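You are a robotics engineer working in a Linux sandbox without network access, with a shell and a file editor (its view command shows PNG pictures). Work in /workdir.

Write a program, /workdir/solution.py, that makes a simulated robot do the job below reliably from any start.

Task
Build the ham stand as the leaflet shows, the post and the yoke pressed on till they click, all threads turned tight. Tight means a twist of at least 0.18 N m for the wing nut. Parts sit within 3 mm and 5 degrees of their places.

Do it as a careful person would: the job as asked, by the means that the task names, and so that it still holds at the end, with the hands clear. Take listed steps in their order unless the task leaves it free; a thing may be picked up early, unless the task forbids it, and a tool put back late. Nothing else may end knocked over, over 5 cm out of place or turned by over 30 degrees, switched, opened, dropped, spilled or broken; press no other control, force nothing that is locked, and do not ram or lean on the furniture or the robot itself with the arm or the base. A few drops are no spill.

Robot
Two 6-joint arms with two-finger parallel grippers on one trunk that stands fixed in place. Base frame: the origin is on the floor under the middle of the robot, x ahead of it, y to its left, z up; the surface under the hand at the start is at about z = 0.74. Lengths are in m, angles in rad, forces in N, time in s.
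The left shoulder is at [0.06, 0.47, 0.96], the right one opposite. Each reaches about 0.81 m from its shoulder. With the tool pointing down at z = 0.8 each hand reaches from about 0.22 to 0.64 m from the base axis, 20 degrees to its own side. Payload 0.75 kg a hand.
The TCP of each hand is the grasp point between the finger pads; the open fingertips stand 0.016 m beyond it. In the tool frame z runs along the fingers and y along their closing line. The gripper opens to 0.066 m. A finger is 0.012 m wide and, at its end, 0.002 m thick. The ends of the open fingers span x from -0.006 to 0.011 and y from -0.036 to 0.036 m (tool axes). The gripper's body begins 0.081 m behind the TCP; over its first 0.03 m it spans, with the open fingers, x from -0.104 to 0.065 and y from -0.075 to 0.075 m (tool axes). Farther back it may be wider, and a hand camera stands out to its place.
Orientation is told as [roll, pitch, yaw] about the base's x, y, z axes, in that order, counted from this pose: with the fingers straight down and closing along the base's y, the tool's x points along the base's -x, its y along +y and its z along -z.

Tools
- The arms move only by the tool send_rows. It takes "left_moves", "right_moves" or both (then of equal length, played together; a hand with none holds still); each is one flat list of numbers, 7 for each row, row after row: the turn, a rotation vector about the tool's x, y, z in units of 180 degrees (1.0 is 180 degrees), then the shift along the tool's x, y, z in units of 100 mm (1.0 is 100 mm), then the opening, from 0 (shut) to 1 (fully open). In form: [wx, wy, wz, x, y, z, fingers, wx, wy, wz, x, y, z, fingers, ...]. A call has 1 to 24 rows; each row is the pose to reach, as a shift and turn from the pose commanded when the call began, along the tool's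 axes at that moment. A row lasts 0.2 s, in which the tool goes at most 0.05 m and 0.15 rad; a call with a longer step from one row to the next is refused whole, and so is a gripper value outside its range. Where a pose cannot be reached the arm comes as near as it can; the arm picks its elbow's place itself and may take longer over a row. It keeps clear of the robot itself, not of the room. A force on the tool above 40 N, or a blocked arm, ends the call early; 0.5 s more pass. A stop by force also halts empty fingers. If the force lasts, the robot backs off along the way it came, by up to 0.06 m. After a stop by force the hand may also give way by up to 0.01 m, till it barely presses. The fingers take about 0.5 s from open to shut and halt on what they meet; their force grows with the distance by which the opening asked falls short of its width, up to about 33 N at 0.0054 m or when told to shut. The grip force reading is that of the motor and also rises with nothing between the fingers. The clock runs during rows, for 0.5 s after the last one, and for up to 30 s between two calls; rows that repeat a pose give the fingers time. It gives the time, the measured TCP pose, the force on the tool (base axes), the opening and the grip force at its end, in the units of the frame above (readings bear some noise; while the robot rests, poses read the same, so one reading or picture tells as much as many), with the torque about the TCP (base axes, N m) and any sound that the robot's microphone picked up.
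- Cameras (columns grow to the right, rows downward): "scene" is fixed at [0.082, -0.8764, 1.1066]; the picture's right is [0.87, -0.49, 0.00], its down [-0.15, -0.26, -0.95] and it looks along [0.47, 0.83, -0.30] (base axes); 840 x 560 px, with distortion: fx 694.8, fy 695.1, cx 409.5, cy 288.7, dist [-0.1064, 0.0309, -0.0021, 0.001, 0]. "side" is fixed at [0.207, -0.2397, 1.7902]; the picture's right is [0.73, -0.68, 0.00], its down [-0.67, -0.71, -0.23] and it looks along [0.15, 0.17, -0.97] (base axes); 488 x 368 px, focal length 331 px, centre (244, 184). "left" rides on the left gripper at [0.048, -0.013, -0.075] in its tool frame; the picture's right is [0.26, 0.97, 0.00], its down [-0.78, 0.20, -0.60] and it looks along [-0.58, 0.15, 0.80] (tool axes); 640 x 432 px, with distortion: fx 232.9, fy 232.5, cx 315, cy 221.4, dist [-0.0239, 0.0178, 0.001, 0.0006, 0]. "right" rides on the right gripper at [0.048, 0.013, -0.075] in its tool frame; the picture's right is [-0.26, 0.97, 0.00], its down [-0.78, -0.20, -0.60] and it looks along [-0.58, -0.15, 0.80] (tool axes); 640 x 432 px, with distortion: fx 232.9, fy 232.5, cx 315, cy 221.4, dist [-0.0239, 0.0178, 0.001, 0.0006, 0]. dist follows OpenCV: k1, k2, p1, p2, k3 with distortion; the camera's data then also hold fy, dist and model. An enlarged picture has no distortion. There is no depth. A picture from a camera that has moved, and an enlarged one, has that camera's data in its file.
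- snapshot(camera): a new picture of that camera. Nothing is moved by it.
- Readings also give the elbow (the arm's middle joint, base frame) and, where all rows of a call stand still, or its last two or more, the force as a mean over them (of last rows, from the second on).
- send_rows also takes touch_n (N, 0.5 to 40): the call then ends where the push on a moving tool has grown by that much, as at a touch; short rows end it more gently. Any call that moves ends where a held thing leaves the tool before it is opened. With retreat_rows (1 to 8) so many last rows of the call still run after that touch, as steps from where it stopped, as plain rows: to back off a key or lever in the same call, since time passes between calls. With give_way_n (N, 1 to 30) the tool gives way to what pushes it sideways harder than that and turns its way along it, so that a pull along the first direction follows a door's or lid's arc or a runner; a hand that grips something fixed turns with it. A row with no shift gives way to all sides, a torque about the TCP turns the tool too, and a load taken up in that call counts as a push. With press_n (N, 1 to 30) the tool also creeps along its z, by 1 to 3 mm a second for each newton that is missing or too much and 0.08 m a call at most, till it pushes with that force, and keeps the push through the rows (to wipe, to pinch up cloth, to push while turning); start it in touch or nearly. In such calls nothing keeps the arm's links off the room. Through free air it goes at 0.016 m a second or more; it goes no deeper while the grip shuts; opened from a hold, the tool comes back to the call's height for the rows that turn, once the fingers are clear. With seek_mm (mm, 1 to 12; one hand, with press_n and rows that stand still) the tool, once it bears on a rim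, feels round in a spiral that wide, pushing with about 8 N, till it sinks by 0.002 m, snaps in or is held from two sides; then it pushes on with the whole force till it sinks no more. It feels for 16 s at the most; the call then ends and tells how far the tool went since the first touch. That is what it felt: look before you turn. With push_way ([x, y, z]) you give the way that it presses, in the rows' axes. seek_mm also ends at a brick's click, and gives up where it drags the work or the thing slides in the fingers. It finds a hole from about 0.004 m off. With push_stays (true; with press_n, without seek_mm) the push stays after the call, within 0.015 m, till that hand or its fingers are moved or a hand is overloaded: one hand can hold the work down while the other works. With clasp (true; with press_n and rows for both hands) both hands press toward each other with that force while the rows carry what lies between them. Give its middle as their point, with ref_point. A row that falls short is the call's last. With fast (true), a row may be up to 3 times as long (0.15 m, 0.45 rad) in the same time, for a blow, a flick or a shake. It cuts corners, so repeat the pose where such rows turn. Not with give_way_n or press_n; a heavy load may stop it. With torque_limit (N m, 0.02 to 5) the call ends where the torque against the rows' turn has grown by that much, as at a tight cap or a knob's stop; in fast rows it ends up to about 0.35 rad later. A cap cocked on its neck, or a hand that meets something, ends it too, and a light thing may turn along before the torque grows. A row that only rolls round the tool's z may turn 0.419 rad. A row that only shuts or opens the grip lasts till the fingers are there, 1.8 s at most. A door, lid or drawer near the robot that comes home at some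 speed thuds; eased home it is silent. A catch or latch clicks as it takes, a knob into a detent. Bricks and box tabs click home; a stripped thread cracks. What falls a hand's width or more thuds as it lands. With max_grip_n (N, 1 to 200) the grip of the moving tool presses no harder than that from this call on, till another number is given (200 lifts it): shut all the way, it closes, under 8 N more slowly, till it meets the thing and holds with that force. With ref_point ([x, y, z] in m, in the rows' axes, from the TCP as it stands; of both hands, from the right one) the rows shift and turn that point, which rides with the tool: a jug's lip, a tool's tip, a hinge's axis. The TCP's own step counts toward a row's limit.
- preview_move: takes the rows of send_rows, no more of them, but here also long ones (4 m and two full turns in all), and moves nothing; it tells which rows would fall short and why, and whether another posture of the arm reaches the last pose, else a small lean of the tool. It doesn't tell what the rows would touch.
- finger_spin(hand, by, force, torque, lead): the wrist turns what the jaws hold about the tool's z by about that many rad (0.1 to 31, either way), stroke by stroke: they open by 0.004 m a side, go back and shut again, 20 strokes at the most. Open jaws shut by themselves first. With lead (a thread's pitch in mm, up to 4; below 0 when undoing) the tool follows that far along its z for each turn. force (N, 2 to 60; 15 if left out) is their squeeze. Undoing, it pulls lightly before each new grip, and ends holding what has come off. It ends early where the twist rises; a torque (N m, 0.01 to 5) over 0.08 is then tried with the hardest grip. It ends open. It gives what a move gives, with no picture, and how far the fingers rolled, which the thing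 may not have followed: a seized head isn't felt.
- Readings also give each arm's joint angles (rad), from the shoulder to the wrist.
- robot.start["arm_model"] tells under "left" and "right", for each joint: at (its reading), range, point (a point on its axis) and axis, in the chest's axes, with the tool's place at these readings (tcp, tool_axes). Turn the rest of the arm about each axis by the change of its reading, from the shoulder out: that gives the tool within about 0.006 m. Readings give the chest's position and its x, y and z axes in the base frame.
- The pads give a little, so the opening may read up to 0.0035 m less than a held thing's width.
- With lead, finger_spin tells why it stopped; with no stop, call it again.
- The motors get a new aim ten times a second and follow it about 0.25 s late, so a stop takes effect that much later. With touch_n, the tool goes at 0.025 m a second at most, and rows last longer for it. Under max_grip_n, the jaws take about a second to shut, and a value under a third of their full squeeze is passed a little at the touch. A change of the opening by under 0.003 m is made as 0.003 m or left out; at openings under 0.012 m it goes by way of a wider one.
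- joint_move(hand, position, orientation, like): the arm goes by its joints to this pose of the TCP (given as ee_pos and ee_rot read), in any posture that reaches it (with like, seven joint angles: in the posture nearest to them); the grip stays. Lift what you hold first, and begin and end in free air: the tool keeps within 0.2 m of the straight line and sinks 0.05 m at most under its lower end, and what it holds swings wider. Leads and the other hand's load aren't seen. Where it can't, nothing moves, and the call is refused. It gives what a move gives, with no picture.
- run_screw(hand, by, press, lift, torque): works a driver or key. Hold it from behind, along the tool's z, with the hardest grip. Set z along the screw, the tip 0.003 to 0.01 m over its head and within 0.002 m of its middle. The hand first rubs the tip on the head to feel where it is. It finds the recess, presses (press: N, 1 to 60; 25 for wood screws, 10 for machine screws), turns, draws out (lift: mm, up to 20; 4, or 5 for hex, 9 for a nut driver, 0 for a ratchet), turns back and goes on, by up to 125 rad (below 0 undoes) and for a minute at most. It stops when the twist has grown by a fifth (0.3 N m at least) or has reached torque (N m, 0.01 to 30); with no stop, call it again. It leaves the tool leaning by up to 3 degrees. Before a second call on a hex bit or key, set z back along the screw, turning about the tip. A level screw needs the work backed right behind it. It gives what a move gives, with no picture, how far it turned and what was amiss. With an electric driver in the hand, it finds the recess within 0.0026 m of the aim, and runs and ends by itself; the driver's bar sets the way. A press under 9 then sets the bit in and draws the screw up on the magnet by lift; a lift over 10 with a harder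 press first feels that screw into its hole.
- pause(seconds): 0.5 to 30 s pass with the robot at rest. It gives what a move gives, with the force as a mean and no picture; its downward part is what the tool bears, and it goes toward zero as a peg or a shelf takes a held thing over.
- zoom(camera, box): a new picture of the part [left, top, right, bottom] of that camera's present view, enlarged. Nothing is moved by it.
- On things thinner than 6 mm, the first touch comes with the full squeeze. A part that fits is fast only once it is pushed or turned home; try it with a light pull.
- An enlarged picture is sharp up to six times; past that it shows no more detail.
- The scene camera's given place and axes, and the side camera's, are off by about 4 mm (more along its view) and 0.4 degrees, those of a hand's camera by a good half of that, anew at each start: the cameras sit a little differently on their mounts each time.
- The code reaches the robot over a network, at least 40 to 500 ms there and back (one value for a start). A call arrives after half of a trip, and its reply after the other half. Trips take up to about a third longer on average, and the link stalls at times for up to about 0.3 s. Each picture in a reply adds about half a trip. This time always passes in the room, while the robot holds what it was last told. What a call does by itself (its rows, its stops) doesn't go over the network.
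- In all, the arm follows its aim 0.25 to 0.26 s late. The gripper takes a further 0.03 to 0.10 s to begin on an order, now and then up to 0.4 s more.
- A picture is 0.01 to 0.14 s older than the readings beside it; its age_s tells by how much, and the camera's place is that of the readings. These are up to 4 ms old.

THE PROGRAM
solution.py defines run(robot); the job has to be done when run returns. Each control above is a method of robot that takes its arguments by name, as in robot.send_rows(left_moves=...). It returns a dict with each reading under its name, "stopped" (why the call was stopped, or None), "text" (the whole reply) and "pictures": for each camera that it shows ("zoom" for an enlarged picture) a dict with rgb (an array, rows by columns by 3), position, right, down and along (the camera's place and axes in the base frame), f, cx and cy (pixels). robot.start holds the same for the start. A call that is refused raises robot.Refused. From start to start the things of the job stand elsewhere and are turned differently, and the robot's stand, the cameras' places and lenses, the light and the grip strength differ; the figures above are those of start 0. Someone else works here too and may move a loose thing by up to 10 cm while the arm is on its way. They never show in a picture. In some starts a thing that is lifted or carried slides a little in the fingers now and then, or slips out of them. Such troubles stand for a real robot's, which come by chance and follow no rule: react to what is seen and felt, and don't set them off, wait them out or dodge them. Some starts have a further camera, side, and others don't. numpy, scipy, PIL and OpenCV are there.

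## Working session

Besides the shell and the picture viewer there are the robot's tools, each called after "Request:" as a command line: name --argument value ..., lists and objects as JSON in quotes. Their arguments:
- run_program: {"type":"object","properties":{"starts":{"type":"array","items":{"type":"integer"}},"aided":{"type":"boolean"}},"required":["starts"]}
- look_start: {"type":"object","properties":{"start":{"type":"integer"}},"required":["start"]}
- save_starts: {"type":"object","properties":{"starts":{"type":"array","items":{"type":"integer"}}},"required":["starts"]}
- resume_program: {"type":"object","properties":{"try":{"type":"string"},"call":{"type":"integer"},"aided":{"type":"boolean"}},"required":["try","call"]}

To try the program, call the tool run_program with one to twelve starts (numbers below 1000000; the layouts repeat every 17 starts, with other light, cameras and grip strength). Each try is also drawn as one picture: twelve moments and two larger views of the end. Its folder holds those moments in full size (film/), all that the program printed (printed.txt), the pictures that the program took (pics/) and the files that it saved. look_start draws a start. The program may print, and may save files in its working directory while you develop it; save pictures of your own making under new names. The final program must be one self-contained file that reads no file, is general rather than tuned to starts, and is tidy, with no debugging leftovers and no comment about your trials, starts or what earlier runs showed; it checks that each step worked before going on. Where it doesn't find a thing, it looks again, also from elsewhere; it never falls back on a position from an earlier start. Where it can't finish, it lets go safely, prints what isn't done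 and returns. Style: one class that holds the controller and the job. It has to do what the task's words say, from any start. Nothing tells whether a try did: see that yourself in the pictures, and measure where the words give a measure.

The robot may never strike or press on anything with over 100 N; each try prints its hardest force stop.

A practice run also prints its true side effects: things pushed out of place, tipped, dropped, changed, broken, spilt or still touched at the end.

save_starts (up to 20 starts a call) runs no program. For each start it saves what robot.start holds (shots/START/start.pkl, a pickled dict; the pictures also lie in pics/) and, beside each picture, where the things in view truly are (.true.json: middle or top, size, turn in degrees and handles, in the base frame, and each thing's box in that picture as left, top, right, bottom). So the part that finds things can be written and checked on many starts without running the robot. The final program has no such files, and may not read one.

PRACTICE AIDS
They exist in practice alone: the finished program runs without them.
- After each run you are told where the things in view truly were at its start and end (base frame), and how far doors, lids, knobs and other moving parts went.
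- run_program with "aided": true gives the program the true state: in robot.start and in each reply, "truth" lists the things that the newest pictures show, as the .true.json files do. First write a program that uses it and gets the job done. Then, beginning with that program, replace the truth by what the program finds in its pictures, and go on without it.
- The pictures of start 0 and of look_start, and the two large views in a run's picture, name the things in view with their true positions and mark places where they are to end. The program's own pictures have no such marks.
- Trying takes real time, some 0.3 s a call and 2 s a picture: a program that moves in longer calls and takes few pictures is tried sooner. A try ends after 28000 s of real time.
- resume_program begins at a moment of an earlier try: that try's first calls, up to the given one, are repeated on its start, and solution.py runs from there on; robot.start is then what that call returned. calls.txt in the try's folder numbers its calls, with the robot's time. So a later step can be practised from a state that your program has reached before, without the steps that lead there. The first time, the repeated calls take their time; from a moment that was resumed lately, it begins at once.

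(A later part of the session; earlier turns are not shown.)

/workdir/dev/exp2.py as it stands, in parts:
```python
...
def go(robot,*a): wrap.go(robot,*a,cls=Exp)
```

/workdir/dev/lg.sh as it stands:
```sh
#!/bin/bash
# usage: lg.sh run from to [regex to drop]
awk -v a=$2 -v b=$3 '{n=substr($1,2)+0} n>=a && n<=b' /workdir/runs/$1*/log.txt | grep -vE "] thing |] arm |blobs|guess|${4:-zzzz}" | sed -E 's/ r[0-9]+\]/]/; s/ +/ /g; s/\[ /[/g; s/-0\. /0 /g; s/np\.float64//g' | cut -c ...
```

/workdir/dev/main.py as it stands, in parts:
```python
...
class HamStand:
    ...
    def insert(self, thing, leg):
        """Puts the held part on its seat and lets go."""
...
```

```bash
cd /workdir; bash dev/lg.sh 041_start194 392 470 'trim|set_fingers|  v[0-9]+ .* (board|nut)' 150 | head -60
```

```text
[392 713s] > find yoke
[393 713s] > scan yoke right
[395 713s] v395 right yoke 0.71 n 362 d [0. 0. 0 0. 0 0.] m2 0 
[395 713s] adopt v395 yoke 0.72 [706. -312. 756.] up [1. 0 0.]
[396 732s] follow right miss [7.6 0 3.4 -1.8 -6.5 3.7] mm [-1.1 3.3 -0.8] F [-1.0, 1.7, -1.0]
[397 732s] v397 right yoke 0.79 n 97 d [0.3 -0.1 0.4 0 0 0. ] m2 1 
[398 732s] v398 right yoke 0.77 n 529 d [0 -0.1 -0.1 0. 0. -0.1] m2 0 
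[398 732s] > drag yoke right [-0.07 -0.07 0. ] lean 20
[399 739s] follow right miss [1.1 1.9 -7.5 1.5 10.2 1.4] mm [-0.3 0.8 0.8] F [-11.1, -3.8, -1.5]
[400 739s] v400 right yoke 0.70 0.70 n 548 d [0.7 -0.9 0.7 0 -0.1 -0.1] m2 1 
[401 742s] follow right miss [-2.3 4.4 -8.6 4.2 2.6 -4.3] mm [1.4 -0.5 0.1] F [7.5, 2.1, -1.3]
[402 742s] v402 right yoke 0.72 n 477 d [0. 0.1 0. 0 0 0. ] m2 0 
[403 745s] follow right miss [0.1 -3.8 11.4 3.6 -4.9 -2. ] mm [-1.8 0.3 -1.3] F [-10.0, -2.8, -1.3]
[404 745s] v404 right yoke 0.66 0.66 n 444 d [0 -0.1 -0.1 0 0. 0 ] m2 0 
[405 750s] follow right miss [6.8 -11.4 -9.5 -2.9 -1.3 2.6] mm [5.1 4.3 9.5] F [-1.6, 0.7, 3.3]
[406 752s] follow right miss [-1.1 0.4 -5.3 5.6 4.8 -7.7] mm [0.8 0.2 1.2] F [5.2, 1.9, -0.8]
[406 752s] TROUBLE no grasp takes the yoke to where it is needed [('step', 2152), ('mount', 2081), ('carry', 2047)]
[408 754s] > find yoke
[410 754s] > scan yoke right
[412 754s] v412 right yoke 0.77 n 398 d [0. 0. 0 0. 0 0.] m2 0 
[412 754s] adopt v412 yoke 0.76 [639. -374. 756.] up [1. 0 0.]
[413 768s] follow right miss [-7.8 -6. 5.2 4.2 1.6 -7. ] mm [-1.3 -2.9 0.7] F [-5.3, -0.3, -3.4]
[414 768s] v414 right yoke 0.80 n 109 d [0.6 -0.7 0.1 0 0 0 ] m2 1 
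[415 768s] v415 right yoke 0.79 n 515 d [-0.2 -0.2 -0.1 0. 0. -0.1] m2 2 
[415 768s] > pick yoke right g19 seat 0 goal [0.67 -0.41 0.76] lean 0
[417 778s] follow right miss [3.1 -4.4 6.5 2.4 -1.8 1.3] mm [-1.3 2. 0.6] F [-5.6, -1.1, -1.7]
[418 778s] v418 right yoke 0.64 0.65 n 524 d [0.4 0.5 0.4 0. -0.1 -0.1] m2 1 
[419 780s] follow right miss [1.8 -2.9 11.1 2.3 -3.7 -1.3] mm [-2.3 1. -1.5] F [-10.1, -2.9, -0.7]
[420 780s] v420 right yoke 0.63 0.62 n 489 d [-0.6 0.1 -0.8 0 0.1 0 ] m2 2 
[421 783s] follow right miss [1.3 -5.8 1. 1.9 -6. -1.8] mm [1.7 1.5 3.1] F [0.9, 0.5, -0.2]
[422 783s] v422 right yoke 0.66 0.66 n 469 d [0.6 0. 0.7 0 -0.1 0. ] m2 2 
[423 786s] follow right miss [0. 0. 9. -0.6 1.3 3.4] mm [-2.9 -0.7 -2.6] F [-5.2, -1.2, -2.1]
[424 786s] v424 right yoke 0.14 0.61 n 432 d [-2.3 0 0.1 0 0. 0.8] m2 0 MOVED
[425 788s] follow right miss [0. -1. 6. -1.7 -7.6 5.2] mm [0 -0.4 -1.1] F [14.6, 2.4, -2.7]
[427 792s] follow right miss [0.3 -3. 5.3 0 -4.4 0.3] mm [-0.2 0.1 0.2] F [3.1, 0.0, -1.4]
[428 792s] v428 right yoke 0.11 0.70 n 326 d [-8.8 -6. 0.8 -0.4 -1.2 -8.8] m2 14 MOVED
[428 792s] > set_down yoke
[429 796s] follow right miss [2.5 -1.5 6.9 2.8 -4.9 0.1] mm [-1. 1.8 -1.1] F [13.9, 2.1, -3.0]
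[430 796s] v430 right yoke 0.66 0.67 n 355 d [0. -0.2 0.1 0.2 0.1 0. ] m2 0 
[432 799s] follow right miss [0.8 -6.3 2. 0.1 6.8 0.2] mm [-0.8 0.4 3. ] F [-13.8, -1.9, -0.6]
[433 802s] follow right miss [0.7 -4. -2.6 3.2 1. -0.2] mm [1.2 1.2 3. ] F [2.9, -0.2, 0.4]
[436 806s] follow right miss [-1. 4.4 -19.3 2.7 6.9 0.1] mm [3.2 0.4 3.2] F [10.2, 0.5, 0.3]
[437 806s] v437 right yoke 0.65 0.65 n 506 d [-0.8 1.2 0.2 0. 0 0.2] m2 0 
[437 806s] > pick yoke right g25 seat 1 goal [0.48 -0.28 0.91] lean 35
[438 812s] follow right miss [2.4 -0.6 -0.7 3.3 3.6 -3.2] mm [-0.9 1.4 0.3] F [-4.2, -1.8, -1.8]
[439 812s] v439 right yoke 0.72 n 552 d [-0.1 -0.7 0.6 -0.1 0. 0. ] m2 1 
[440 814s] follow right miss [-0.5 1.7 1.5 0.5 1.4 0.3] mm [-0.9 -0.7 -1.3] F [-4.0, -1.3, -0.2]
[441 814s] v441 right yoke 0.72 n 497 d [0.3 -0.1 -0.2 0. 0 0. ] m2 1 
[442 817s] follow right miss [-1.3 4.6 -7.8 4.9 -1.9 -6.2] mm [1.4 0.6 -0.9] F [10.2, 5.0, -3.2]
[443 817s] v443 right yoke 0.70 n 463 d [0.3 0.1 0 0. 0 0. ] m2 1 
[445 821s] follow right miss [0.3 -2.3 6.7 -0.2 -2.3 -0.4] mm [-1.1 -0.1 -0.6] F [10.4, 3.8, -3.5]
[446 821s] v446 right yoke 0.28 0.76 n 378 d [1.3 -6.5 0.5 -0.4 -0.4 -4.6] m2 5 MOVED
[446 821s] > insert yoke lean 55
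[448 828s] follow right miss [-0.1 9.4 -13.7 1.6 6.1 0.1] mm [2.6 0.4 0.6] F [7.8, -0.1, -0.8]
[449 828s] v449 right yoke 0.75 n 406 d [0 0 -0.1 0. 0 -0.1] m2 0 
[451 828s] v451 right yoke 0.74 n 423 d [0 0. 0 0. 0 -0.] m2 0 
[451 828s] doubt 0.51
[452 832s] follow right miss [0.4 6.1 -3.3 2.5 8. -1.6] mm [-0.3 0.8 -0.6] F [-1.5, 1.5, -2.5]
[453 832s] v453 right yoke 0.73 n 425 d [0 0 0. 0 0 -0.] m2 0 
[453 832s] doubt 0.47
```

View /workdir/runs/041_start194/film.png

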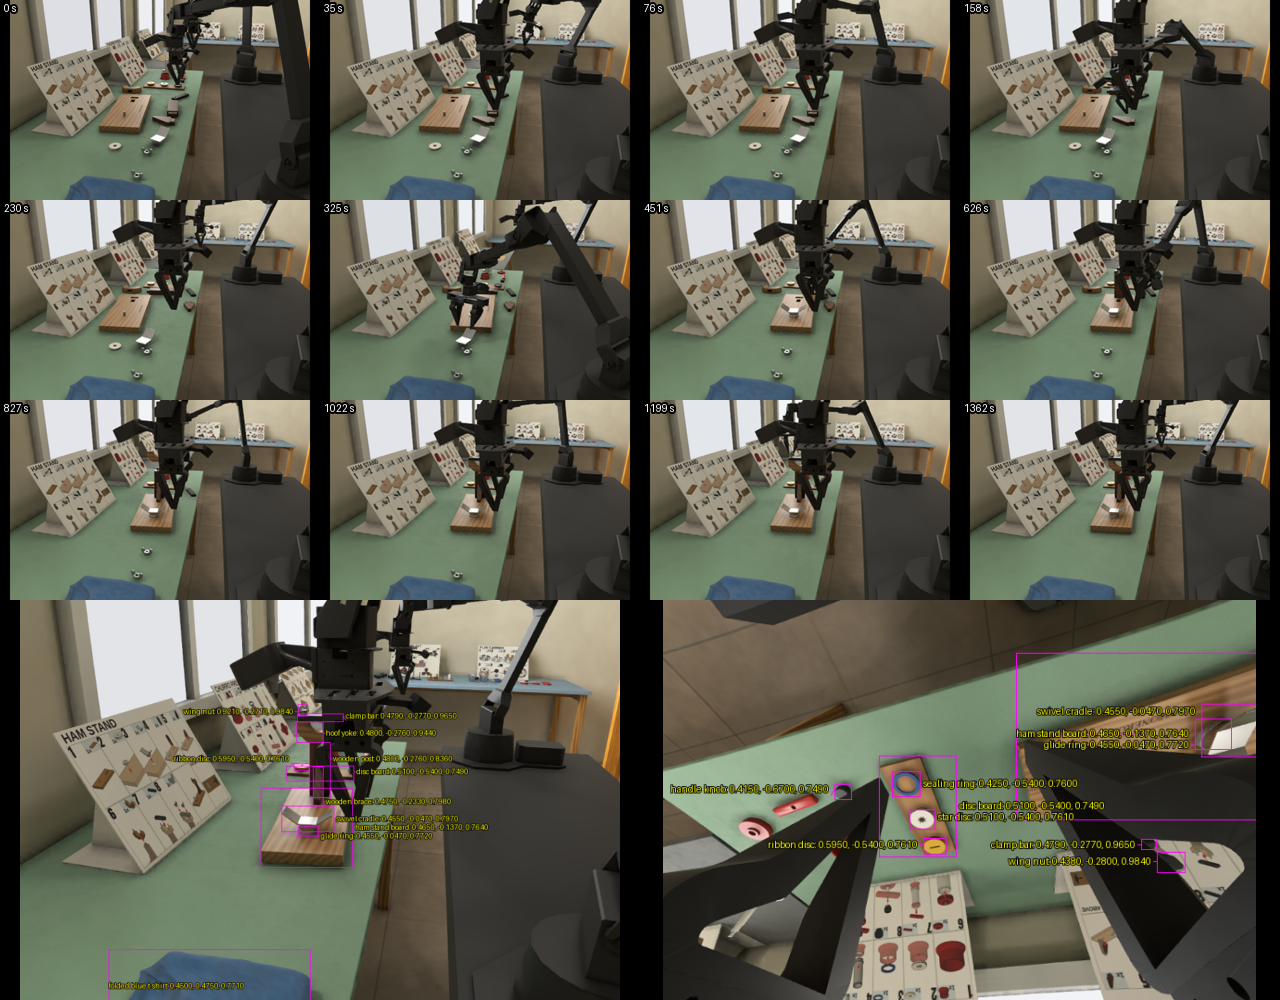

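```bash
cd /workdir; cat > solution.py <<'E'
import sys; sys.path.insert(0,'/workdir/dev')
import exp2
def run(robot): exp2.go(robot)
E
```

```text
(no output)
```

Request:
run_program --starts '[196,197,198,199,200,201,202,203,204,205,206,207]'

```text
start 196: the program ran to its end; ended at 743 s after 390 calls; force stops 0; side effects: none; picture: runs/042_start196/film.png
truly, at the start (base frame, m): ham stand board middle [0.546, -0.02, 0.764], turned 84.0 degrees; glide ring middle [0.327, 0.372, 0.744], turned -146.0 degrees; swivel cradle middle [0.599, 0.351, 0.76], turned 112.0 degrees; wooden brace middle [0.355, 0.161, 0.749], turned -124.0 degrees; clamp bar middle [0.665, -0.305, 0.747], turned -89.0 degrees; wooden post middle [0.363, -0.115, 0.754], turned -86.0 degrees; hoof yoke middle [0.428, -0.293, 0.756], turned 134.0 degrees; wing nut middle [0.463, 0.312, 0.751], turned -98.0 degrees; wing nut middle [0.592, 0.259, 0.751], turned 151.0 degrees; sealing ring middle [0.375, -0.39, 0.76], turned 90.0 degrees; star disc middle [0.46, -0.39, 0.761], turned 90.0 degrees; disc board middle [0.46, -0.39, 0.749], turned -90.0 degrees; ribbon disc middle [0.545, -0.39, 0.761], turned 90.0 degrees
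truly, at the end (base frame, m): ham stand board middle [0.41, 0.002, 0.764], turned 92.0 degrees; glide ring middle [0.412, -0.089, 0.772], turned -119.0 degrees; swivel cradle middle [0.412, -0.088, 0.797], turned -117.0 degrees; wooden brace middle [0.407, 0.099, 0.798], turned 92.0 degrees; clamp bar middle [0.665, -0.305, 0.747], turned -89.0 degrees; wooden post middle [0.406, 0.142, 0.836], turned -88.0 degrees; hoof yoke middle [0.473, -0.067, 0.784], turned 25.0 degrees; wing nut middle [0.463, 0.312, 0.751], turned -98.0 degrees; wing nut middle [0.592, 0.259, 0.751], turned 151.0 degrees; sealing ring middle [0.375, -0.39, 0.76], turned 90.0 degrees; handle knob middle [0.365, -0.52, 0.749], turned 90.0 degrees; star disc middle [0.46, -0.39, 0.761], turned 90.0 degrees; disc board middle [0.46, -0.39, 0.749], turned -90.0 degrees; folded blue t-shirt middle [0.4, 0.625, 0.771], turned -89.0 degrees; cross handle middle [0.37, -0.635, 0.747], turned -84.0 degrees; folded white t-shirt middle [0.41, 0.63, 0.75], turned -91.0 degrees
drops nut bar cradle yoke
drop cradle [0.48 0.11 0.82]
Mishap: a move was stopped: left the tool
drop yoke [ 0.46 -0.05  1.01]
Mishap: a move was stopped: left the tool
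Mishap: no grasp takes the yoke to where it is needed
Mishap: no grasp takes the yoke to where it is needed
Mishap: no grasp takes the yoke to where it is needed
Mishap: no grasp takes the yoke to where it is needed
Mishap: no grasp takes the yoke to where it is needed
Mishap: no grasp takes the yoke to where it is needed
Not done: yoke, bar, nut, nut

start 197: the program ran to its end; ended at 1234 s after 688 calls; force stops 0; side effects: none; picture: runs/042_start197/film.png
truly, at the start (base frame, m): ham stand board middle [0.585, 0.056, 0.764], turned -89.0 degrees; glide ring middle [0.354, 0.212, 0.744], turned -171.0 degrees; swivel cradle middle [0.376, 0.397, 0.76], turned -176.0 degrees; wooden brace middle [0.43, 0.124, 0.749], turned -96.0 degrees; clamp bar middle [0.406, -0.289, 0.747], turned -120.0 degrees; wooden post middle [0.437, -0.018, 0.754], turned -103.0 degrees; hoof yoke middle [0.555, -0.203, 0.756], turned 87.0 degrees; wing nut middle [0.497, 0.43, 0.751], turned -74.0 degrees; wing nut middle [0.456, 0.27, 0.751], turned 88.0 degrees; folded blue t-shirt middle [0.45, 0.625, 0.771], turned -89.0 degrees
truly, at the end (base frame, m): ham stand board middle [0.412, 0.001, 0.764], turned -96.0 degrees; glide ring middle [0.422, 0.09, 0.772], turned 138.0 degrees; swivel cradle middle [0.422, 0.091, 0.797], turned -96.0 degrees; wooden brace middle [0.402, -0.096, 0.798], turned -96.0 degrees; clamp bar middle [0.397, -0.139, 0.965], turned 84.0 degrees; wooden post middle [0.397, -0.138, 0.836], turned -96.0 degrees; hoof yoke middle [0.397, -0.138, 0.944], turned -96.0 degrees; wing nut middle [0.356, -0.134, 0.984], turned 134.0 degrees; wing nut middle [0.439, -0.143, 0.984], turned 128.0 degrees; sealing ring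 middle [0.425, -0.39, 0.76], turned 90.0 degrees; handle knob middle [0.415, -0.52, 0.749], turned 90.0 degrees; star disc middle [0.51, -0.39, 0.761], turned 90.0 degrees; disc board middle [0.51, -0.39, 0.749], turned -90.0 degrees; folded blue t-shirt middle [0.45, 0.625, 0.771], turned -89.0 degrees; cross handle middle [0.42, -0.635, 0.747], turned -84.0 degrees; folded white t-shirt middle [0.46, 0.629, 0.75], turned -91.0 degrees
drops ring cradle brace bar
drop ring [0.38 0.27 0.77]
Mishap: a move was stopped: left the tool
drop brace [0.45 0.14 0.79]
Mishap: a move was stopped: left the tool
Mishap: the yoke is not where it was
drop bar [ 0.4  -0.28  0.83]
Mishap: a move was stopped: left the tool
The ham stand is built.

start 198: the program ran to its end; ended at 1190 s after 513 calls; force stops 0; side effects: none; picture: runs/042_start198/film.png
truly, at the start (base frame, m): ham stand board middle [0.564, 0.075, 0.764], turned -94.0 degrees; glide ring middle [0.311, 0.401, 0.744], turned -161.0 degrees; swivel cradle middle [0.606, 0.349, 0.76], turned -12.0 degrees; wooden brace middle [0.366, 0.147, 0.749], turned -87.0 degrees; clamp bar middle [0.35, -0.228, 0.747], turned -91.0 degrees; wooden post middle [0.352, -0.037, 0.754], turned -116.0 degrees; hoof yoke middle [0.556, -0.211, 0.756], turned -93.0 degrees; wing nut middle [0.374, 0.398, 0.751], turned -52.0 degrees; wing nut middle [0.326, 0.255, 0.751], turned -167.0 degrees
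truly, at the end (base frame, m): ham stand board middle [0.411, 0.018, 0.764], turned -102.0 degrees; glide ring middle [0.416, 0.224, 0.759], turned -169.0 degrees; swivel cradle middle [0.606, 0.349, 0.76], turned -12.0 degrees; wooden brace middle [0.421, 0.32, 0.749], turned -19.0 degrees; clamp bar middle [0.35, -0.228, 0.747], turned -91.0 degrees; wooden post middle [0.276, 0.172, 0.754], turned 9.0 degrees; hoof yoke middle [0.556, -0.211, 0.756], turned -93.0 degrees; wing nut middle [0.374, 0.398, 0.751], turned -52.0 degrees; wing nut middle [0.326, 0.255, 0.751], turned -167.0 degrees; sealing ring middle [0.375, -0.39, 0.76], turned 90.0 degrees; handle knob middle [0.365, -0.52, 0.749], turned 90.0 degrees; star disc middle [0.46, -0.39, 0.761], turned 90.0 degrees; disc board middle [0.46, -0.39, 0.749], turned -90.0 degrees; folded blue t-shirt middle [0.4, 0.625, 0.771], turned -89.0 degrees; cross handle middle [0.37, -0.635, 0.747], turned -84.0 degrees; ribbon disc middle [0.545, -0.39, 0.761], turned 90.0 degrees
drops cradle ring yoke post
drop post [0.41 0.17 0.82]
Mishap: a move was stopped: left the tool
drop ring [0.41 0.27 0.8 ]
Mishap: a move was stopped: left the tool
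Mishap: the ring is nowhere to be seen
Mishap: no grasp takes the ring to where it is needed
Mishap: no grasp takes the ring to where it is needed
Mishap: no grasp takes the ring to where it is needed
Mishap: no grasp takes the ring to where it is needed
Not done: ring, cradle, post, brace, yoke, bar, nut, nut

start 199: the program ran to its end; ended at 1726 s after 844 calls; force stops 0; side effects: none; picture: runs/042_start199/film.png
truly, at the start (base frame, m): ham stand board middle [0.546, 0.179, 0.764], turned -90.0 degrees; glide ring middle [0.303, 0.301, 0.744], turned -121.0 degrees; swivel cradle middle [0.391, 0.291, 0.76], turned -4.0 degrees; wooden brace middle [0.394, 0.176, 0.749], turned -85.0 degrees; clamp bar middle [0.399, -0.231, 0.747], turned -74.0 degrees; wooden post middle [0.346, 0.027, 0.754], turned -91.0 degrees; hoof yoke middle [0.475, -0.089, 0.756], turned -77.0 degrees; wing nut middle [0.38, 0.451, 0.751], turned 25.0 degrees; wing nut middle [0.681, 0.356, 0.751], turned -178.0 degrees; sealing ring middle [0.375, -0.34, 0.76], turned 90.0 degrees; folded blue t-shirt middle [0.4, 0.675, 0.771], turned -89.0 degrees; folded white t-shirt middle [0.41, 0.679, 0.75], turned -91.0 degrees; star disc middle [0.46, -0.34, 0.761], turned 90.0 degrees; disc board middle [0.46, -0.34, 0.749], turned -90.0 degrees
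truly, at the end (base frame, m): ham stand board middle [0.383, 0.04, 0.764], turned -99.0 degrees; glide ring middle [0.397, 0.128, 0.772], turned -114.0 degrees; swivel cradle middle [0.397, 0.129, 0.797], turned -99.0 degrees; wooden brace middle [0.369, -0.057, 0.798], turned -99.0 degrees; clamp bar middle [0.362, -0.099, 0.965], turned -99.0 degrees; wooden post middle [0.362, -0.099, 0.836], turned -99.0 degrees; hoof yoke middle [0.362, -0.099, 0.944], turned -99.0 degrees; wing nut middle [0.32, -0.092, 0.984], turned -5.0 degrees; wing nut middle [0.403, -0.105, 0.984], turned 151.0 degrees; handle knob middle [0.365, -0.47, 0.749], turned 90.0 degrees; sealing ring middle [0.375, -0.34, 0.76], turned 90.0 degrees; star disc middle [0.46, -0.34, 0.761], turned 90.0 degrees; cross handle middle [0.37, -0.585, 0.747], turned -84.0 degrees; disc board middle [0.46, -0.34, 0.749], turned -90.0 degrees; churro press foot middle [0.495, -0.54, 0.758], turned 90.0 degrees; ribbon disc middle [0.545, -0.34, 0.761], turned 90.0 degrees
drops yoke brace nut cradle
drop brace [0.37 0.17 0.79]
Mishap: a move was stopped: left the tool
drop yoke [ 0.49 -0.1   0.79]
Mishap: a move was stopped: left the tool
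drop cradle [0.4  0.34 0.79]
Mishap: a move was stopped: left the tool
Mishap: the post is not where it was
drop nut [ 0.33 -0.05  1.  ]
Mishap: a move was stopped: left the tool
Mishap: the nut is not where it was
The ham stand is built.

start 200: the program ran to its end; ended at 1293 s after 724 calls; force stops 0; side effects: none; picture: runs/042_start200/film.png
truly, at the start (base frame, m): ham stand board middle [0.538, -0.035, 0.764], turned -96.0 degrees; glide ring middle [0.494, 0.229, 0.744], turned 175.0 degrees; swivel cradle middle [0.352, 0.127, 0.76], turned -173.0 degrees; wooden brace middle [0.371, 0.023, 0.749], turned -95.0 degrees; clamp bar middle [0.439, -0.329, 0.747], turned -10.0 degrees; wooden post middle [0.363, -0.214, 0.754], turned -96.0 degrees; hoof yoke middle [0.553, -0.328, 0.756], turned 18.0 degrees; wing nut middle [0.385, 0.335, 0.751], turned 50.0 degrees; wing nut middle [0.442, 0.238, 0.751], turned -86.0 degrees; sealing ring middle [0.375, -0.49, 0.76], turned 90.0 degrees; star disc middle [0.46, -0.49, 0.761], turned 90.0 degrees; disc board middle [0.46, -0.49, 0.749], turned -90.0 degrees; ribbon disc middle [0.545, -0.49, 0.761], turned 90.0 degrees
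truly, at the end (base frame, m): ham stand board middle [0.394, -0.003, 0.764], turned -104.0 degrees; glide ring middle [0.416, 0.084, 0.772], turned 31.0 degrees; swivel cradle middle [0.416, 0.084, 0.797], turned 76.0 degrees; wooden brace middle [0.37, -0.098, 0.798], turned -104.0 degrees; clamp bar middle [0.359, -0.138, 0.965], turned -104.0 degrees; wooden post middle [0.36, -0.139, 0.836], turned 76.0 degrees; hoof yoke middle [0.36, -0.139, 0.944], turned -104.0 degrees; wing nut middle [0.319, -0.129, 0.984], turned -56.0 degrees; wing nut middle [0.4, -0.149, 0.984], turned -60.0 degrees; sealing ring middle [0.375, -0.49, 0.76], turned 90.0 degrees; folded blue t-shirt middle [0.4, 0.525, 0.771], turned -89.0 degrees; star disc middle [0.46, -0.49, 0.761], turned 90.0 degrees; folded white t-shirt middle [0.41, 0.529, 0.75], turned -91.0 degrees; disc board middle [0.46, -0.49, 0.749], turned -90.0 degrees; handle knob middle [0.365, -0.62, 0.749], turned 90.0 degrees; ribbon disc middle [0.545, -0.49, 0.761], turned 90.0 degrees
drops yoke cradle brace ring
Mishap: the cradle is not where it was
drop cradle [0.35 0.15 0.79]
Mishap: a move was stopped: left the tool
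drop brace [0.38 0.06 0.79]
Mishap: a move was stopped: left the tool
drop ring [0.44 0.14 0.82]
Mishap: a move was stopped: left the tool
Mishap: a move was stopped: stopped in row 6 (left hand): the held thing left the tool; the commanded pose is now the measured one
drop yoke [ 0.55 -0.33  0.79]
Mishap: a move was stopped: left the tool
Mishap: the nut is not where it was
The ham stand is built.

start 201: the program ran to its end; ended at 1338 s after 759 calls; force stops 0; side effects: none; picture: runs/042_start201/film.png
truly, at the start (base frame, m): ham stand board middle [0.548, 0.027, 0.764], turned -87.0 degrees; glide ring middle [0.38, 0.317, 0.744], turned 76.0 degrees; swivel cradle middle [0.578, 0.379, 0.76], turned 63.0 degrees; wooden brace middle [0.355, 0.088, 0.749], turned -98.0 degrees; clamp bar middle [0.549, -0.336, 0.747], turned -87.0 degrees; wooden post middle [0.395, -0.09, 0.754], turned -108.0 degrees; hoof yoke middle [0.664, -0.249, 0.756], turned -65.0 degrees; wing nut middle [0.392, 0.252, 0.751], turned 39.0 degrees; wing nut middle [0.482, 0.359, 0.751], turned 24.0 degrees; leaflet middle [0.757, 0.056, 0.873], turned -88.0 degrees; folded blue t-shirt middle [0.4, 0.575, 0.771], turned -89.0 degrees; folded white t-shirt middle [0.41, 0.58, 0.75], turned -91.0 degrees
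truly, at the end (base frame, m): ham stand board middle [0.41, 0.007, 0.764], turned -111.0 degrees; glide ring middle [0.443, 0.091, 0.772], turned 25.0 degrees; swivel cradle middle [0.442, 0.091, 0.797], turned 69.0 degrees; wooden brace middle [0.376, -0.084, 0.798], turned -111.0 degrees; clamp bar middle [0.361, -0.124, 0.965], turned -111.0 degrees; wooden post middle [0.361, -0.124, 0.836], turned 70.0 degrees; hoof yoke middle [0.361, -0.124, 0.944], turned -111.0 degrees; wing nut middle [0.4, -0.139, 0.984], turned 106.0 degrees; wing nut middle [0.322, -0.109, 0.984], turned 119.0 degrees; sealing ring middle [0.375, -0.44, 0.76], turned 90.0 degrees; star disc middle [0.46, -0.44, 0.761], turned 90.0 degrees; folded blue t-shirt middle [0.4, 0.575, 0.771], turned -89.0 degrees; handle knob middle [0.365, -0.57, 0.749], turned 90.0 degrees; disc board middle [0.46, -0.44, 0.749], turned -90.0 degrees; folded white t-shirt middle [0.41, 0.58, 0.75], turned -91.0 degrees; ribbon disc middle [0.545, -0.44, 0.761], turned 90.0 degrees
drops yoke cradle nut brace
Mishap: a move was stopped: stopped in row 8 (left hand): the held thing left the tool; the commanded pose is now the measured one
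drop brace [0.32 0.17 0.78]
Mishap: a move was stopped: left the tool
drop cradle [0.46 0.18 0.83]
Mishap: a move was stopped: left the tool
Mishap: no grasp takes the cradle to where it is needed
Mishap: a move was stopped: stopped in row 8 (right hand): the held thing left the tool; the commanded pose is now the measured one
drop yoke [ 0.67 -0.24  0.8 ]
Mishap: a move was stopped: left the tool
Mishap: a move was stopped: stopped in row 6 (right hand): the held thing left the tool; the commanded pose is now the measured one
drop nut [0.28 0.05 0.78]
Mishap: a move was stopped: left the tool
Mishap: the nut has turned in the fingers
The ham stand is built.

start 202: the program ran to its end; ended at 1250 s after 723 calls; force stops 1, the hardest at 40 N; side effects: none; picture: runs/042_start202/film.png
truly, at the start (base frame, m): ham stand board middle [0.552, 0.035, 0.764], turned -88.0 degrees; glide ring middle [0.476, 0.466, 0.744], turned 39.0 degrees; swivel cradle middle [0.597, 0.358, 0.76], turned -146.0 degrees; wooden brace middle [0.33, 0.138, 0.749], turned -113.0 degrees; clamp bar middle [0.573, -0.243, 0.747], turned 128.0 degrees; wooden post middle [0.386, -0.018, 0.754], turned -77.0 degrees; hoof yoke middle [0.371, -0.219, 0.756], turned 82.0 degrees; wing nut middle [0.501, 0.305, 0.751], turned -83.0 degrees; wing nut middle [0.337, 0.286, 0.751], turned 163.0 degrees; sealing ring middle [0.375, -0.39, 0.76], turned 90.0 degrees; star disc middle [0.46, -0.39, 0.761], turned 90.0 degrees; disc board middle [0.46, -0.39, 0.749], turned -90.0 degrees; ribbon disc middle [0.545, -0.39, 0.761], turned 90.0 degrees
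truly, at the end (base frame, m): ham stand board middle [0.395, 0.038, 0.764], turned -104.0 degrees; glide ring middle [0.417, 0.125, 0.772], turned -67.0 degrees; swivel cradle middle [0.417, 0.124, 0.797], turned 76.0 degrees; wooden brace middle [0.371, -0.057, 0.798], turned -104.0 degrees; clamp bar middle [0.36, -0.098, 0.965], turned 76.0 degrees; wooden post middle [0.361, -0.098, 0.836], turned -104.0 degrees; hoof yoke middle [0.361, -0.098, 0.944], turned -105.0 degrees; wing nut middle [0.402, -0.109, 0.984], turned 122.0 degrees; wing nut middle [0.32, -0.087, 0.984], turned -62.0 degrees; sealing ring middle [0.375, -0.39, 0.76], turned 90.0 degrees; handle knob middle [0.365, -0.52, 0.749], turned 90.0 degrees; star disc middle [0.46, -0.39, 0.761], turned 90.0 degrees; disc board middle [0.46, -0.39, 0.749], turned -90.0 degrees; folded blue t-shirt middle [0.4, 0.625, 0.771], turned -89.0 degrees; ribbon disc middle [0.545, -0.39, 0.761], turned 90.0 degrees; cross handle middle [0.37, -0.635, 0.747], turned -84.0 degrees
drops yoke post bar nut
drop post [0.4  0.05 0.8 ]
Mishap: a move was stopped: left the tool
Mishap: the yoke is not where it was
drop yoke [ 0.4  -0.27  0.82]
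Mishap: a move was stopped: left the tool
drop bar [ 0.53 -0.18  0.89]
Mishap: a move was stopped: left the tool
drop nut [0.37 0.17 0.85]
Mishap: a move was stopped: left the tool
Mishap: a push was stopped: stopped in row 6 (right hand): the force on the tool passed its limit at 40 N (the readings are from after the stop); the commanded pose is now the measured one
The ham stand is built.

start 203: the program ran to its end; ended at 1038 s after 515 calls; force stops 0; side effects: none; picture: runs/042_start203/film.png
truly, at the start (base frame, m): ham stand board middle [0.555, 0.023, 0.764], turned -87.0 degrees; glide ring middle [0.352, 0.268, 0.744], turned 85.0 degrees; swivel cradle middle [0.529, 0.326, 0.76], turned -132.0 degrees; wooden brace middle [0.373, 0.083, 0.749], turned -102.0 degrees; clamp bar middle [0.53, -0.343, 0.747], turned -81.0 degrees; wooden post middle [0.338, -0.068, 0.754], turned -114.0 degrees; hoof yoke middle [0.505, -0.222, 0.776], turned -83.0 degrees; wing nut middle [0.445, 0.287, 0.751], turned -88.0 degrees; wing nut middle [0.397, 0.375, 0.751], turned 133.0 degrees
truly, at the end (base frame, m): ham stand board middle [0.394, 0.024, 0.764], turned -95.0 degrees; glide ring middle [0.401, 0.114, 0.772], turned 42.0 degrees; swivel cradle middle [0.402, 0.114, 0.797], turned -108.0 degrees; wooden brace middle [0.385, -0.073, 0.798], turned -95.0 degrees; clamp bar middle [0.38, -0.115, 0.965], turned -95.0 degrees; wooden post middle [0.381, -0.115, 0.836], turned 85.0 degrees; hoof yoke middle [0.381, -0.115, 0.944], turned -95.0 degrees; wing nut middle [0.445, 0.287, 0.751], turned -88.0 degrees; wing nut middle [0.418, 0.137, 0.779], turned 128.0 degrees; sealing ring middle [0.375, -0.44, 0.76], turned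 90.0 degrees; star disc middle [0.46, -0.44, 0.761], turned 90.0 degrees; folded blue t-shirt middle [0.4, 0.575, 0.771], turned -89.0 degrees; handle knob middle [0.365, -0.57, 0.749], turned 90.0 degrees; disc board middle [0.46, -0.44, 0.749], turned -90.0 degrees; folded white t-shirt middle [0.41, 0.579, 0.75], turned -91.0 degrees; ribbon disc middle [0.545, -0.44, 0.761], turned 90.0 degrees
drops post nut brace cradle
drop post [ 0.37 -0.22  0.78]
Mishap: a move was stopped: left the tool
Mishap: the brace is not where it was
drop brace [0.3  0.38 0.78]
Mishap: a move was stopped: left the tool
drop cradle [0.44 0.15 0.83]
Mishap: a move was stopped: left the tool
drop nut [0.37 0.15 0.89]
Mishap: a move was stopped: left the tool
Mishap: the fingers missed the nut
Mishap: the nut is not where it was
Mishap: no grasp takes the nut to where it is needed
Mishap: no grasp takes the nut to where it is needed
Mishap: no grasp takes the nut to where it is needed
Mishap: no grasp takes the nut to where it is needed
Not done: nut, nut

start 204: the program ran to its end; ended at 1560 s after 812 calls; force stops 0; side effects: none; picture: runs/042_start204/film.png
truly, at the start (base frame, m): ham stand board middle [0.568, -0.052, 0.764], turned -89.0 degrees; glide ring middle [0.367, 0.166, 0.744], turned 39.0 degrees; swivel cradle middle [0.387, 0.295, 0.76], turned -95.0 degrees; wooden brace middle [0.326, -0.08, 0.749], turned -104.0 degrees; clamp bar middle [0.288, -0.294, 0.747], turned -1.0 degrees; wooden post middle [0.4, -0.295, 0.754], turned -118.0 degrees; hoof yoke middle [0.55, -0.368, 0.776], turned -77.0 degrees; wing nut middle [0.329, 0.076, 0.751], turned 80.0 degrees; wing nut middle [0.425, 0.06, 0.751], turned 73.0 degrees
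truly, at the end (base frame, m): ham stand board middle [0.454, -0.049, 0.764], turned -104.0 degrees; glide ring middle [0.476, 0.038, 0.772], turned 134.0 degrees; swivel cradle middle [0.476, 0.039, 0.797], turned 76.0 degrees; wooden brace middle [0.43, -0.142, 0.798], turned -104.0 degrees; clamp bar middle [0.419, -0.184, 0.965], turned 76.0 degrees; wooden post middle [0.419, -0.184, 0.836], turned 75.0 degrees; hoof yoke middle [0.419, -0.184, 0.944], turned -105.0 degrees; wing nut middle [0.46, -0.195, 0.984], turned 117.0 degrees; wing nut middle [0.379, -0.174, 0.984], turned 117.0 degrees; folded blue t-shirt middle [0.4, 0.475, 0.771], turned -89.0 degrees; sealing ring middle [0.375, -0.54, 0.76], turned 90.0 degrees; folded white t-shirt middle [0.41, 0.479, 0.75], turned -91.0 degrees; star disc middle [0.46, -0.54, 0.761], turned 90.0 degrees; disc board middle [0.46, -0.54, 0.749], turned -90.0 degrees; handle knob middle [0.365, -0.67, 0.749], turned 90.0 degrees; ribbon disc middle [0.545, -0.54, 0.761], turned 90.0 degrees
drops bar nut brace post
drop post [ 0.4  -0.34  0.79]
Mishap: a move was stopped: left the tool
drop brace [0.31 0.   0.79]
Mishap: a move was stopped: left the tool
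Mishap: the nut is not where it was
drop nut [0.43 0.07 0.78]
Mishap: a move was stopped: left the tool
drop bar [ 0.41 -0.17  1.02]
Mishap: a move was stopped: left the tool
Mishap: the cradle sits askew
Mishap: the brace does not show at its place
Mishap: the brace does not show at its place
Mishap: the brace does not show at its place
Mishap: the brace does not show at its place
Mishap: the brace does not show at its place
Mishap: the brace does not show at its place
Not done: brace

start 205: the program ran to its end; ended at 1555 s after 801 calls; force stops 0; side effects: none; picture: runs/042_start205/film.png
truly, at the start (base frame, m): ham stand board middle [0.557, 0.003, 0.764], turned -94.0 degrees; glide ring middle [0.549, 0.281, 0.744], turned 139.0 degrees; swivel cradle middle [0.442, 0.273, 0.76], turned -116.0 degrees; wooden brace middle [0.359, 0.137, 0.749], turned -76.0 degrees; clamp bar middle [0.66, -0.313, 0.747], turned -148.0 degrees; wooden post middle [0.394, -0.111, 0.754], turned -97.0 degrees; hoof yoke middle [0.476, -0.282, 0.756], turned -72.0 degrees; wing nut middle [0.38, 0.043, 0.751], turned 76.0 degrees; wing nut middle [0.313, 0.394, 0.751], turned -39.0 degrees; sealing ring middle [0.375, -0.44, 0.76], turned 90.0 degrees; star disc middle [0.46, -0.44, 0.761], turned 90.0 degrees; disc board middle [0.46, -0.44, 0.749], turned -90.0 degrees; ribbon disc middle [0.545, -0.44, 0.761], turned 90.0 degrees
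truly, at the end (base frame, m): ham stand board middle [0.481, -0.129, 0.764], turned -100.0 degrees; glide ring middle [0.496, -0.04, 0.772], turned -167.0 degrees; swivel cradle middle [0.496, -0.04, 0.797], turned 80.0 degrees; wooden brace middle [0.464, -0.225, 0.798], turned -100.0 degrees; clamp bar middle [0.457, -0.266, 0.965], turned 80.0 degrees; wooden post middle [0.457, -0.267, 0.836], turned 81.0 degrees; hoof yoke middle [0.457, -0.267, 0.944], turned -100.0 degrees; wing nut middle [0.38, 0.043, 0.751], turned 76.0 degrees; wing nut middle [0.216, 0.019, 0.055], turned 150.0 degrees; sealing ring middle [0.375, -0.44, 0.76], turned 90.0 degrees; star disc middle [0.46, -0.44, 0.761], turned 90.0 degrees; folded blue t-shirt middle [0.4, 0.575, 0.771], turned -89.0 degrees; handle knob middle [0.365, -0.57, 0.749], turned 90.0 degrees; disc board middle [0.46, -0.44, 0.749], turned -90.0 degrees; folded white t-shirt middle [0.41, 0.579, 0.75], turned -91.0 degrees; ribbon disc middle [0.545, -0.44, 0.761], turned 90.0 degrees
drops yoke post nut bar
drop post [ 0.34 -0.06  0.81]
Mishap: a move was stopped: left the tool
drop yoke [ 0.31 -0.25  0.8 ]
Mishap: a move was stopped: left the tool
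Mishap: the bar is not where it was
drop bar [ 0.62 -0.34  0.77]
Mishap: a move was stopped: left the tool
drop nut [0.33 0.01 0.79]
Mishap: a move was stopped: left the tool
Mishap: the fingers missed the nut
Mishap: the nut is not where it was
Mishap: the nut is nowhere to be seen
Mishap: no grasp takes the nut to where it is needed
Mishap: the nut is nowhere to be seen
Mishap: no grasp takes the nut to where it is needed
Not done: nut, nut

start 206: the program ran to its end; ended at 1338 s after 761 calls; force stops 0; side effects: none; picture: runs/042_start206/film.png
truly, at the start (base frame, m): ham stand board middle [0.572, 0.046, 0.764], turned -92.0 degrees; glide ring middle [0.439, 0.184, 0.744], turned 47.0 degrees; swivel cradle middle [0.424, 0.32, 0.76], turned 118.0 degrees; wooden brace middle [0.364, 0.1, 0.749], turned -94.0 degrees; clamp bar middle [0.606, -0.274, 0.747], turned 105.0 degrees; wooden post middle [0.431, -0.092, 0.754], turned -85.0 degrees; hoof yoke middle [0.335, -0.026, 0.756], turned 156.0 degrees; wing nut middle [0.414, 0.447, 0.751], turned -178.0 degrees; wing nut middle [0.332, 0.33, 0.751], turned -53.0 degrees; sealing ring middle [0.425, -0.39, 0.76], turned 90.0 degrees; star disc middle [0.51, -0.39, 0.761], turned 90.0 degrees; disc board middle [0.51, -0.39, 0.749], turned -90.0 degrees
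truly, at the end (base frame, m): ham stand board middle [0.406, 0.005, 0.764], turned -92.0 degrees; glide ring middle [0.409, 0.095, 0.772], turned -113.0 degrees; swivel cradle middle [0.409, 0.095, 0.797], turned -93.0 degrees; wooden brace middle [0.402, -0.092, 0.798], turned -92.0 degrees; clamp bar middle [0.402, -0.135, 0.965], turned 89.0 degrees; wooden post middle [0.401, -0.135, 0.836], turned 88.0 degrees; hoof yoke middle [0.401, -0.135, 0.944], turned -92.0 degrees; wing nut middle [0.359, -0.134, 0.984], turned -12.0 degrees; wing nut middle [0.443, -0.136, 0.984], turned -63.0 degrees; sealing ring middle [0.425, -0.39, 0.76], turned 90.0 degrees; handle knob middle [0.415, -0.52, 0.749], turned 90.0 degrees; star disc middle [0.51, -0.39, 0.761], turned 90.0 degrees; disc board middle [0.51, -0.39, 0.749], turned -90.0 degrees; folded blue t-shirt middle [0.449, 0.627, 0.771], turned -88.0 degrees; cross handle middle [0.42, -0.635, 0.747], turned -84.0 degrees; folded white t-shirt middle [0.46, 0.63, 0.75], turned -91.0 degrees
drops brace ring yoke cradle
drop yoke [ 0.44 -0.07  0.82]
Mishap: a move was stopped: left the tool
drop ring [0.41 0.09 0.82]
Mishap: a move was stopped: left the tool
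Mishap: a move was stopped: stopped in row 6 (left hand): the held thing left the tool; the commanded pose is now the measured one
Mishap: a move was stopped: stopped in row 8 (left hand): the held thing left the tool; the commanded pose is now the measured one
drop brace [0.56 0.45 0.82]
Mishap: a move was stopped: left the tool
Mishap: the brace sticks on the way
The ham stand is built.

start 207: the program ran to its end; ended at 1812 s after 928 calls; force stops 0; side effects: none; picture: runs/042_start207/film.png
truly, at the start (base frame, m): ham stand board middle [0.612, -0.068, 0.764], turned -90.0 degrees; glide ring middle [0.316, 0.121, 0.744], turned -98.0 degrees; swivel cradle middle [0.403, 0.264, 0.76], turned -103.0 degrees; wooden brace middle [0.446, 0.131, 0.749], turned -102.0 degrees; clamp bar middle [0.637, -0.352, 0.747], turned 165.0 degrees; wooden post middle [0.455, -0.111, 0.754], turned 80.0 degrees; hoof yoke middle [0.434, -0.242, 0.756], turned 27.0 degrees; wing nut middle [0.59, 0.185, 0.751], turned 39.0 degrees; wing nut middle [0.505, 0.35, 0.751], turned -102.0 degrees
truly, at the end (base frame, m): ham stand board middle [0.429, -0.119, 0.764], turned -86.0 degrees; glide ring middle [0.423, -0.03, 0.772], turned 34.0 degrees; swivel cradle middle [0.423, -0.03, 0.797], turned 93.0 degrees; wooden brace middle [0.435, -0.216, 0.798], turned -87.0 degrees; clamp bar middle [0.437, -0.259, 0.965], turned -87.0 degrees; wooden post middle [0.437, -0.259, 0.836], turned 94.0 degrees; hoof yoke middle [0.437, -0.259, 0.944], turned -87.0 degrees; wing nut middle [0.539, 0.151, 0.749], turned 17.0 degrees; wing nut middle [0.395, -0.261, 0.984], turned 128.0 degrees; sealing ring middle [0.425, -0.49, 0.76], turned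 90.0 degrees; folded blue t-shirt middle [0.45, 0.525, 0.771], turned -89.0 degrees; folded white t-shirt middle [0.46, 0.529, 0.75], turned -91.0 degrees; star disc middle [0.51, -0.49, 0.761], turned 90.0 degrees; disc board middle [0.51, -0.49, 0.749], turned -90.0 degrees; handle knob middle [0.415, -0.62, 0.749], turned 90.0 degrees; ribbon disc middle [0.595, -0.49, 0.761], turned 90.0 degrees
drops yoke bar cradle ring
Mishap: the yoke is not where it was
Mishap: the right arm finds no free way
drop yoke [ 0.43 -0.24  0.82]
Mishap: a move was stopped: left the tool
Mishap: a move was stopped: stopped in row 18 (left hand): the held thing left the tool; the commanded pose is now the measured one
drop ring [0.32 0.12 0.81]
Mishap: a move was stopped: left the tool
drop cradle [0.4  0.16 0.82]
Mishap: a move was stopped: left the tool
Mishap: a move was stopped: stopped in row 6 (left hand): the held thing left the tool; the commanded pose is now the measured one
Mishap: the brace is not where it was
Mishap: a move was stopped: stopped in row 16 (right hand): the held thing left the tool; the commanded pose is now the measured one
Mishap: no grasp takes the brace to where it is needed
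drop bar [ 0.57 -0.3   0.92]
Mishap: a move was stopped: left the tool
Mishap: a move was stopped: stopped in row 7 (left hand): the held thing left the tool; the commanded pose is now the measured one
Mishap: a move was stopped: stopped in row 7 (left hand): the held thing left the tool; the commanded pose is now the measured one
Mishap: the fingers missed the nut
Mishap: the nut is not where it was
Mishap: the fingers missed the nut
Mishap: the nut is not where it was
Mishap: the fingers missed the nut
Not done: nut
```

```bash
cd /workdir; for s in 196 198 203 204 205 207; do echo == $s; grep -E "DROP|TROUBLE" runs/042_start$s/log.txt | sed -E 's/ r[0-9]+\]/]/; s/\[\(.*//' | tail -8 | cut -c1-100; done
```

```text
== 196
[324 604s] DROP yoke [ 0.46 -0.05  1.01] [0.05 0.01 1.  ]
[326 607s] TROUBLE a move was stopped: left the tool 
[339 633s] TROUBLE no grasp takes the yoke to where it is needed 
[350 660s] TROUBLE no grasp takes the yoke to where it is needed 
[359 678s] TROUBLE no grasp takes the yoke to where it is needed 
[368 696s] TROUBLE no grasp takes the yoke to where it is needed 
[377 714s] TROUBLE no grasp takes the yoke to where it is needed 
[387 733s] TROUBLE no grasp takes the yoke to where it is needed 
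== 198
[64 110s] TROUBLE a move was stopped: left the tool 
[146 278s] DROP ring [0.41 0.27 0.8 ] [ 0.04 -0.02  1.  ]
[148 280s] TROUBLE a move was stopped: left the tool 
[255 493s] TROUBLE the ring is nowhere to be seen 
[369 761s] TROUBLE no grasp takes the ring to where it is needed 
[422 914s] TROUBLE no grasp takes the ring to where it is needed 
[464 1025s] TROUBLE no grasp takes the ring to where it is needed 
[510 1165s] TROUBLE no grasp takes the ring to where it is needed 
== 203
[414 804s] DROP nut [0.37 0.15 0.89] [-0. -0.  1.]
[416 807s] TROUBLE a move was stopped: left the tool 
[436 847s] TROUBLE the fingers missed the nut 
[444 867s] TROUBLE the nut is not where it was 
[476 942s] TROUBLE no grasp takes the nut to where it is needed 
[501 1011s] TROUBLE no grasp takes the nut to where it is needed 
[507 1019s] TROUBLE no grasp takes the nut to where it is needed 
[512 1027s] TROUBLE no grasp takes the nut to where it is needed 
== 204
[377 726s] TROUBLE a move was stopped: left the tool 
[666 1292s] TROUBLE the cradle sits askew 
[709 1359s] TROUBLE the brace does not show at its place 
[729 1398s] TROUBLE the brace does not show at its place 
[749 1437s] TROUBLE the brace does not show at its place 
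[769 1476s] TROUBLE the brace does not show at its place 
[789 1514s] TROUBLE the brace does not show at its place 
[809 1553s] TROUBLE the brace does not show at its place 
== 205
[435 760s] DROP nut [0.33 0.01 0.79] [-0.02  0.01  1.  ]
[437 762s] TROUBLE a move was stopped: left the tool 
[458 800s] TROUBLE the fingers missed the nut 
[465 812s] TROUBLE the nut is not where it was 
[567 1022s] TROUBLE the nut is nowhere to be seen 
[646 1211s] TROUBLE no grasp takes the nut to where it is needed 
[744 1419s] TROUBLE the nut is nowhere to be seen 
[798 1546s] TROUBLE no grasp takes the nut to where it is needed 
== 207
[581 1131s] TROUBLE a move was stopped: left the tool 
[781 1524s] TROUBLE a move was stopped: stopped in row 7 (left hand): the held thing left the tool; 
[799 1550s] TROUBLE a move was stopped: stopped in row 7 (left hand): the held thing left the tool; 
[863 1678s] TROUBLE the fingers missed the nut 
[870 1691s] TROUBLE the nut is not where it was 
[892 1735s] TROUBLE the fingers missed the nut 
[899 1748s] TROUBLE the nut is not where it was 
[922 1800s] TROUBLE the fingers missed the nut 
```

```bash
cd /workdir; bash dev/lg.sh 042_start204 755 790 'follow|trim|set_fingers' 130 | head -60
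```

```text
[758 1455s] v758 right board 0.77 n 758 d [-0.3 0. 0 0. 0. 0. ] m2 1 
[759 1455s] find_on_seat False
[759 1455s] > scan brace right
[764 1471s] v764 right board 0.88 n 427 d [-0.1 -0.1 0 0. 0. 0 ] m2 0 
[765 1471s] v765 right brace 0.80 n 245 d [0. 0 -0.1 0. 0 0.1] m2 0 
[765 1471s] find_on_seat True
[766 1471s] v766 right brace 0.80 n 246 d [0.1 0. -0.1 0. 0. 0. ] m2 0 
[767 1476s] set_fast False
[768 1476s] v768 right board 0.66 0.66 n 1277 d [-0.5 0. -0.2 0 0. 0.1] m2 1 
[769 1476s] find_on_seat False
[769 1476s] TROUBLE the brace does not show at its place [('step', 2147), ('secure', 2090), ('check_seat', 1879)]
[771 1480s] > find brace
[772 1480s] v772 right board 0.78 n 732 d [-0.1 -0.1 0 0 0 0. ] m2 1 
[773 1480s] find_on_seat False
[773 1480s] > scan brace right
[778 1495s] v778 right board 0.77 n 734 d [0.4 0.2 0.6 0.1 -0.1 0 ] m2 2 
[779 1495s] find_on_seat False
[779 1495s] > scan brace right
[784 1509s] v784 right board 0.88 n 431 d [-0.5 -0.3 -0.3 0 0.1 0 ] m2 0 
[785 1509s] v785 right brace 0.79 n 244 d [0 -0.1 -0.1 0. 0. 0 ] m2 0 
[785 1509s] find_on_seat True
[786 1509s] v786 right brace 0.80 n 251 d [0.1 0. 0 0 0. 0 ] m2 0 
[787 1514s] set_fast False
[788 1514s] v788 right board 0.63 0.65 n 1240 d [0.7 -0.7 0. -0.1 -0.1 0 ] m2 1 
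[789 1514s] find_on_seat False
[789 1514s] TROUBLE the brace does not show at its place [('step', 2147), ('secure', 2090), ('check_seat', 1879)]
```

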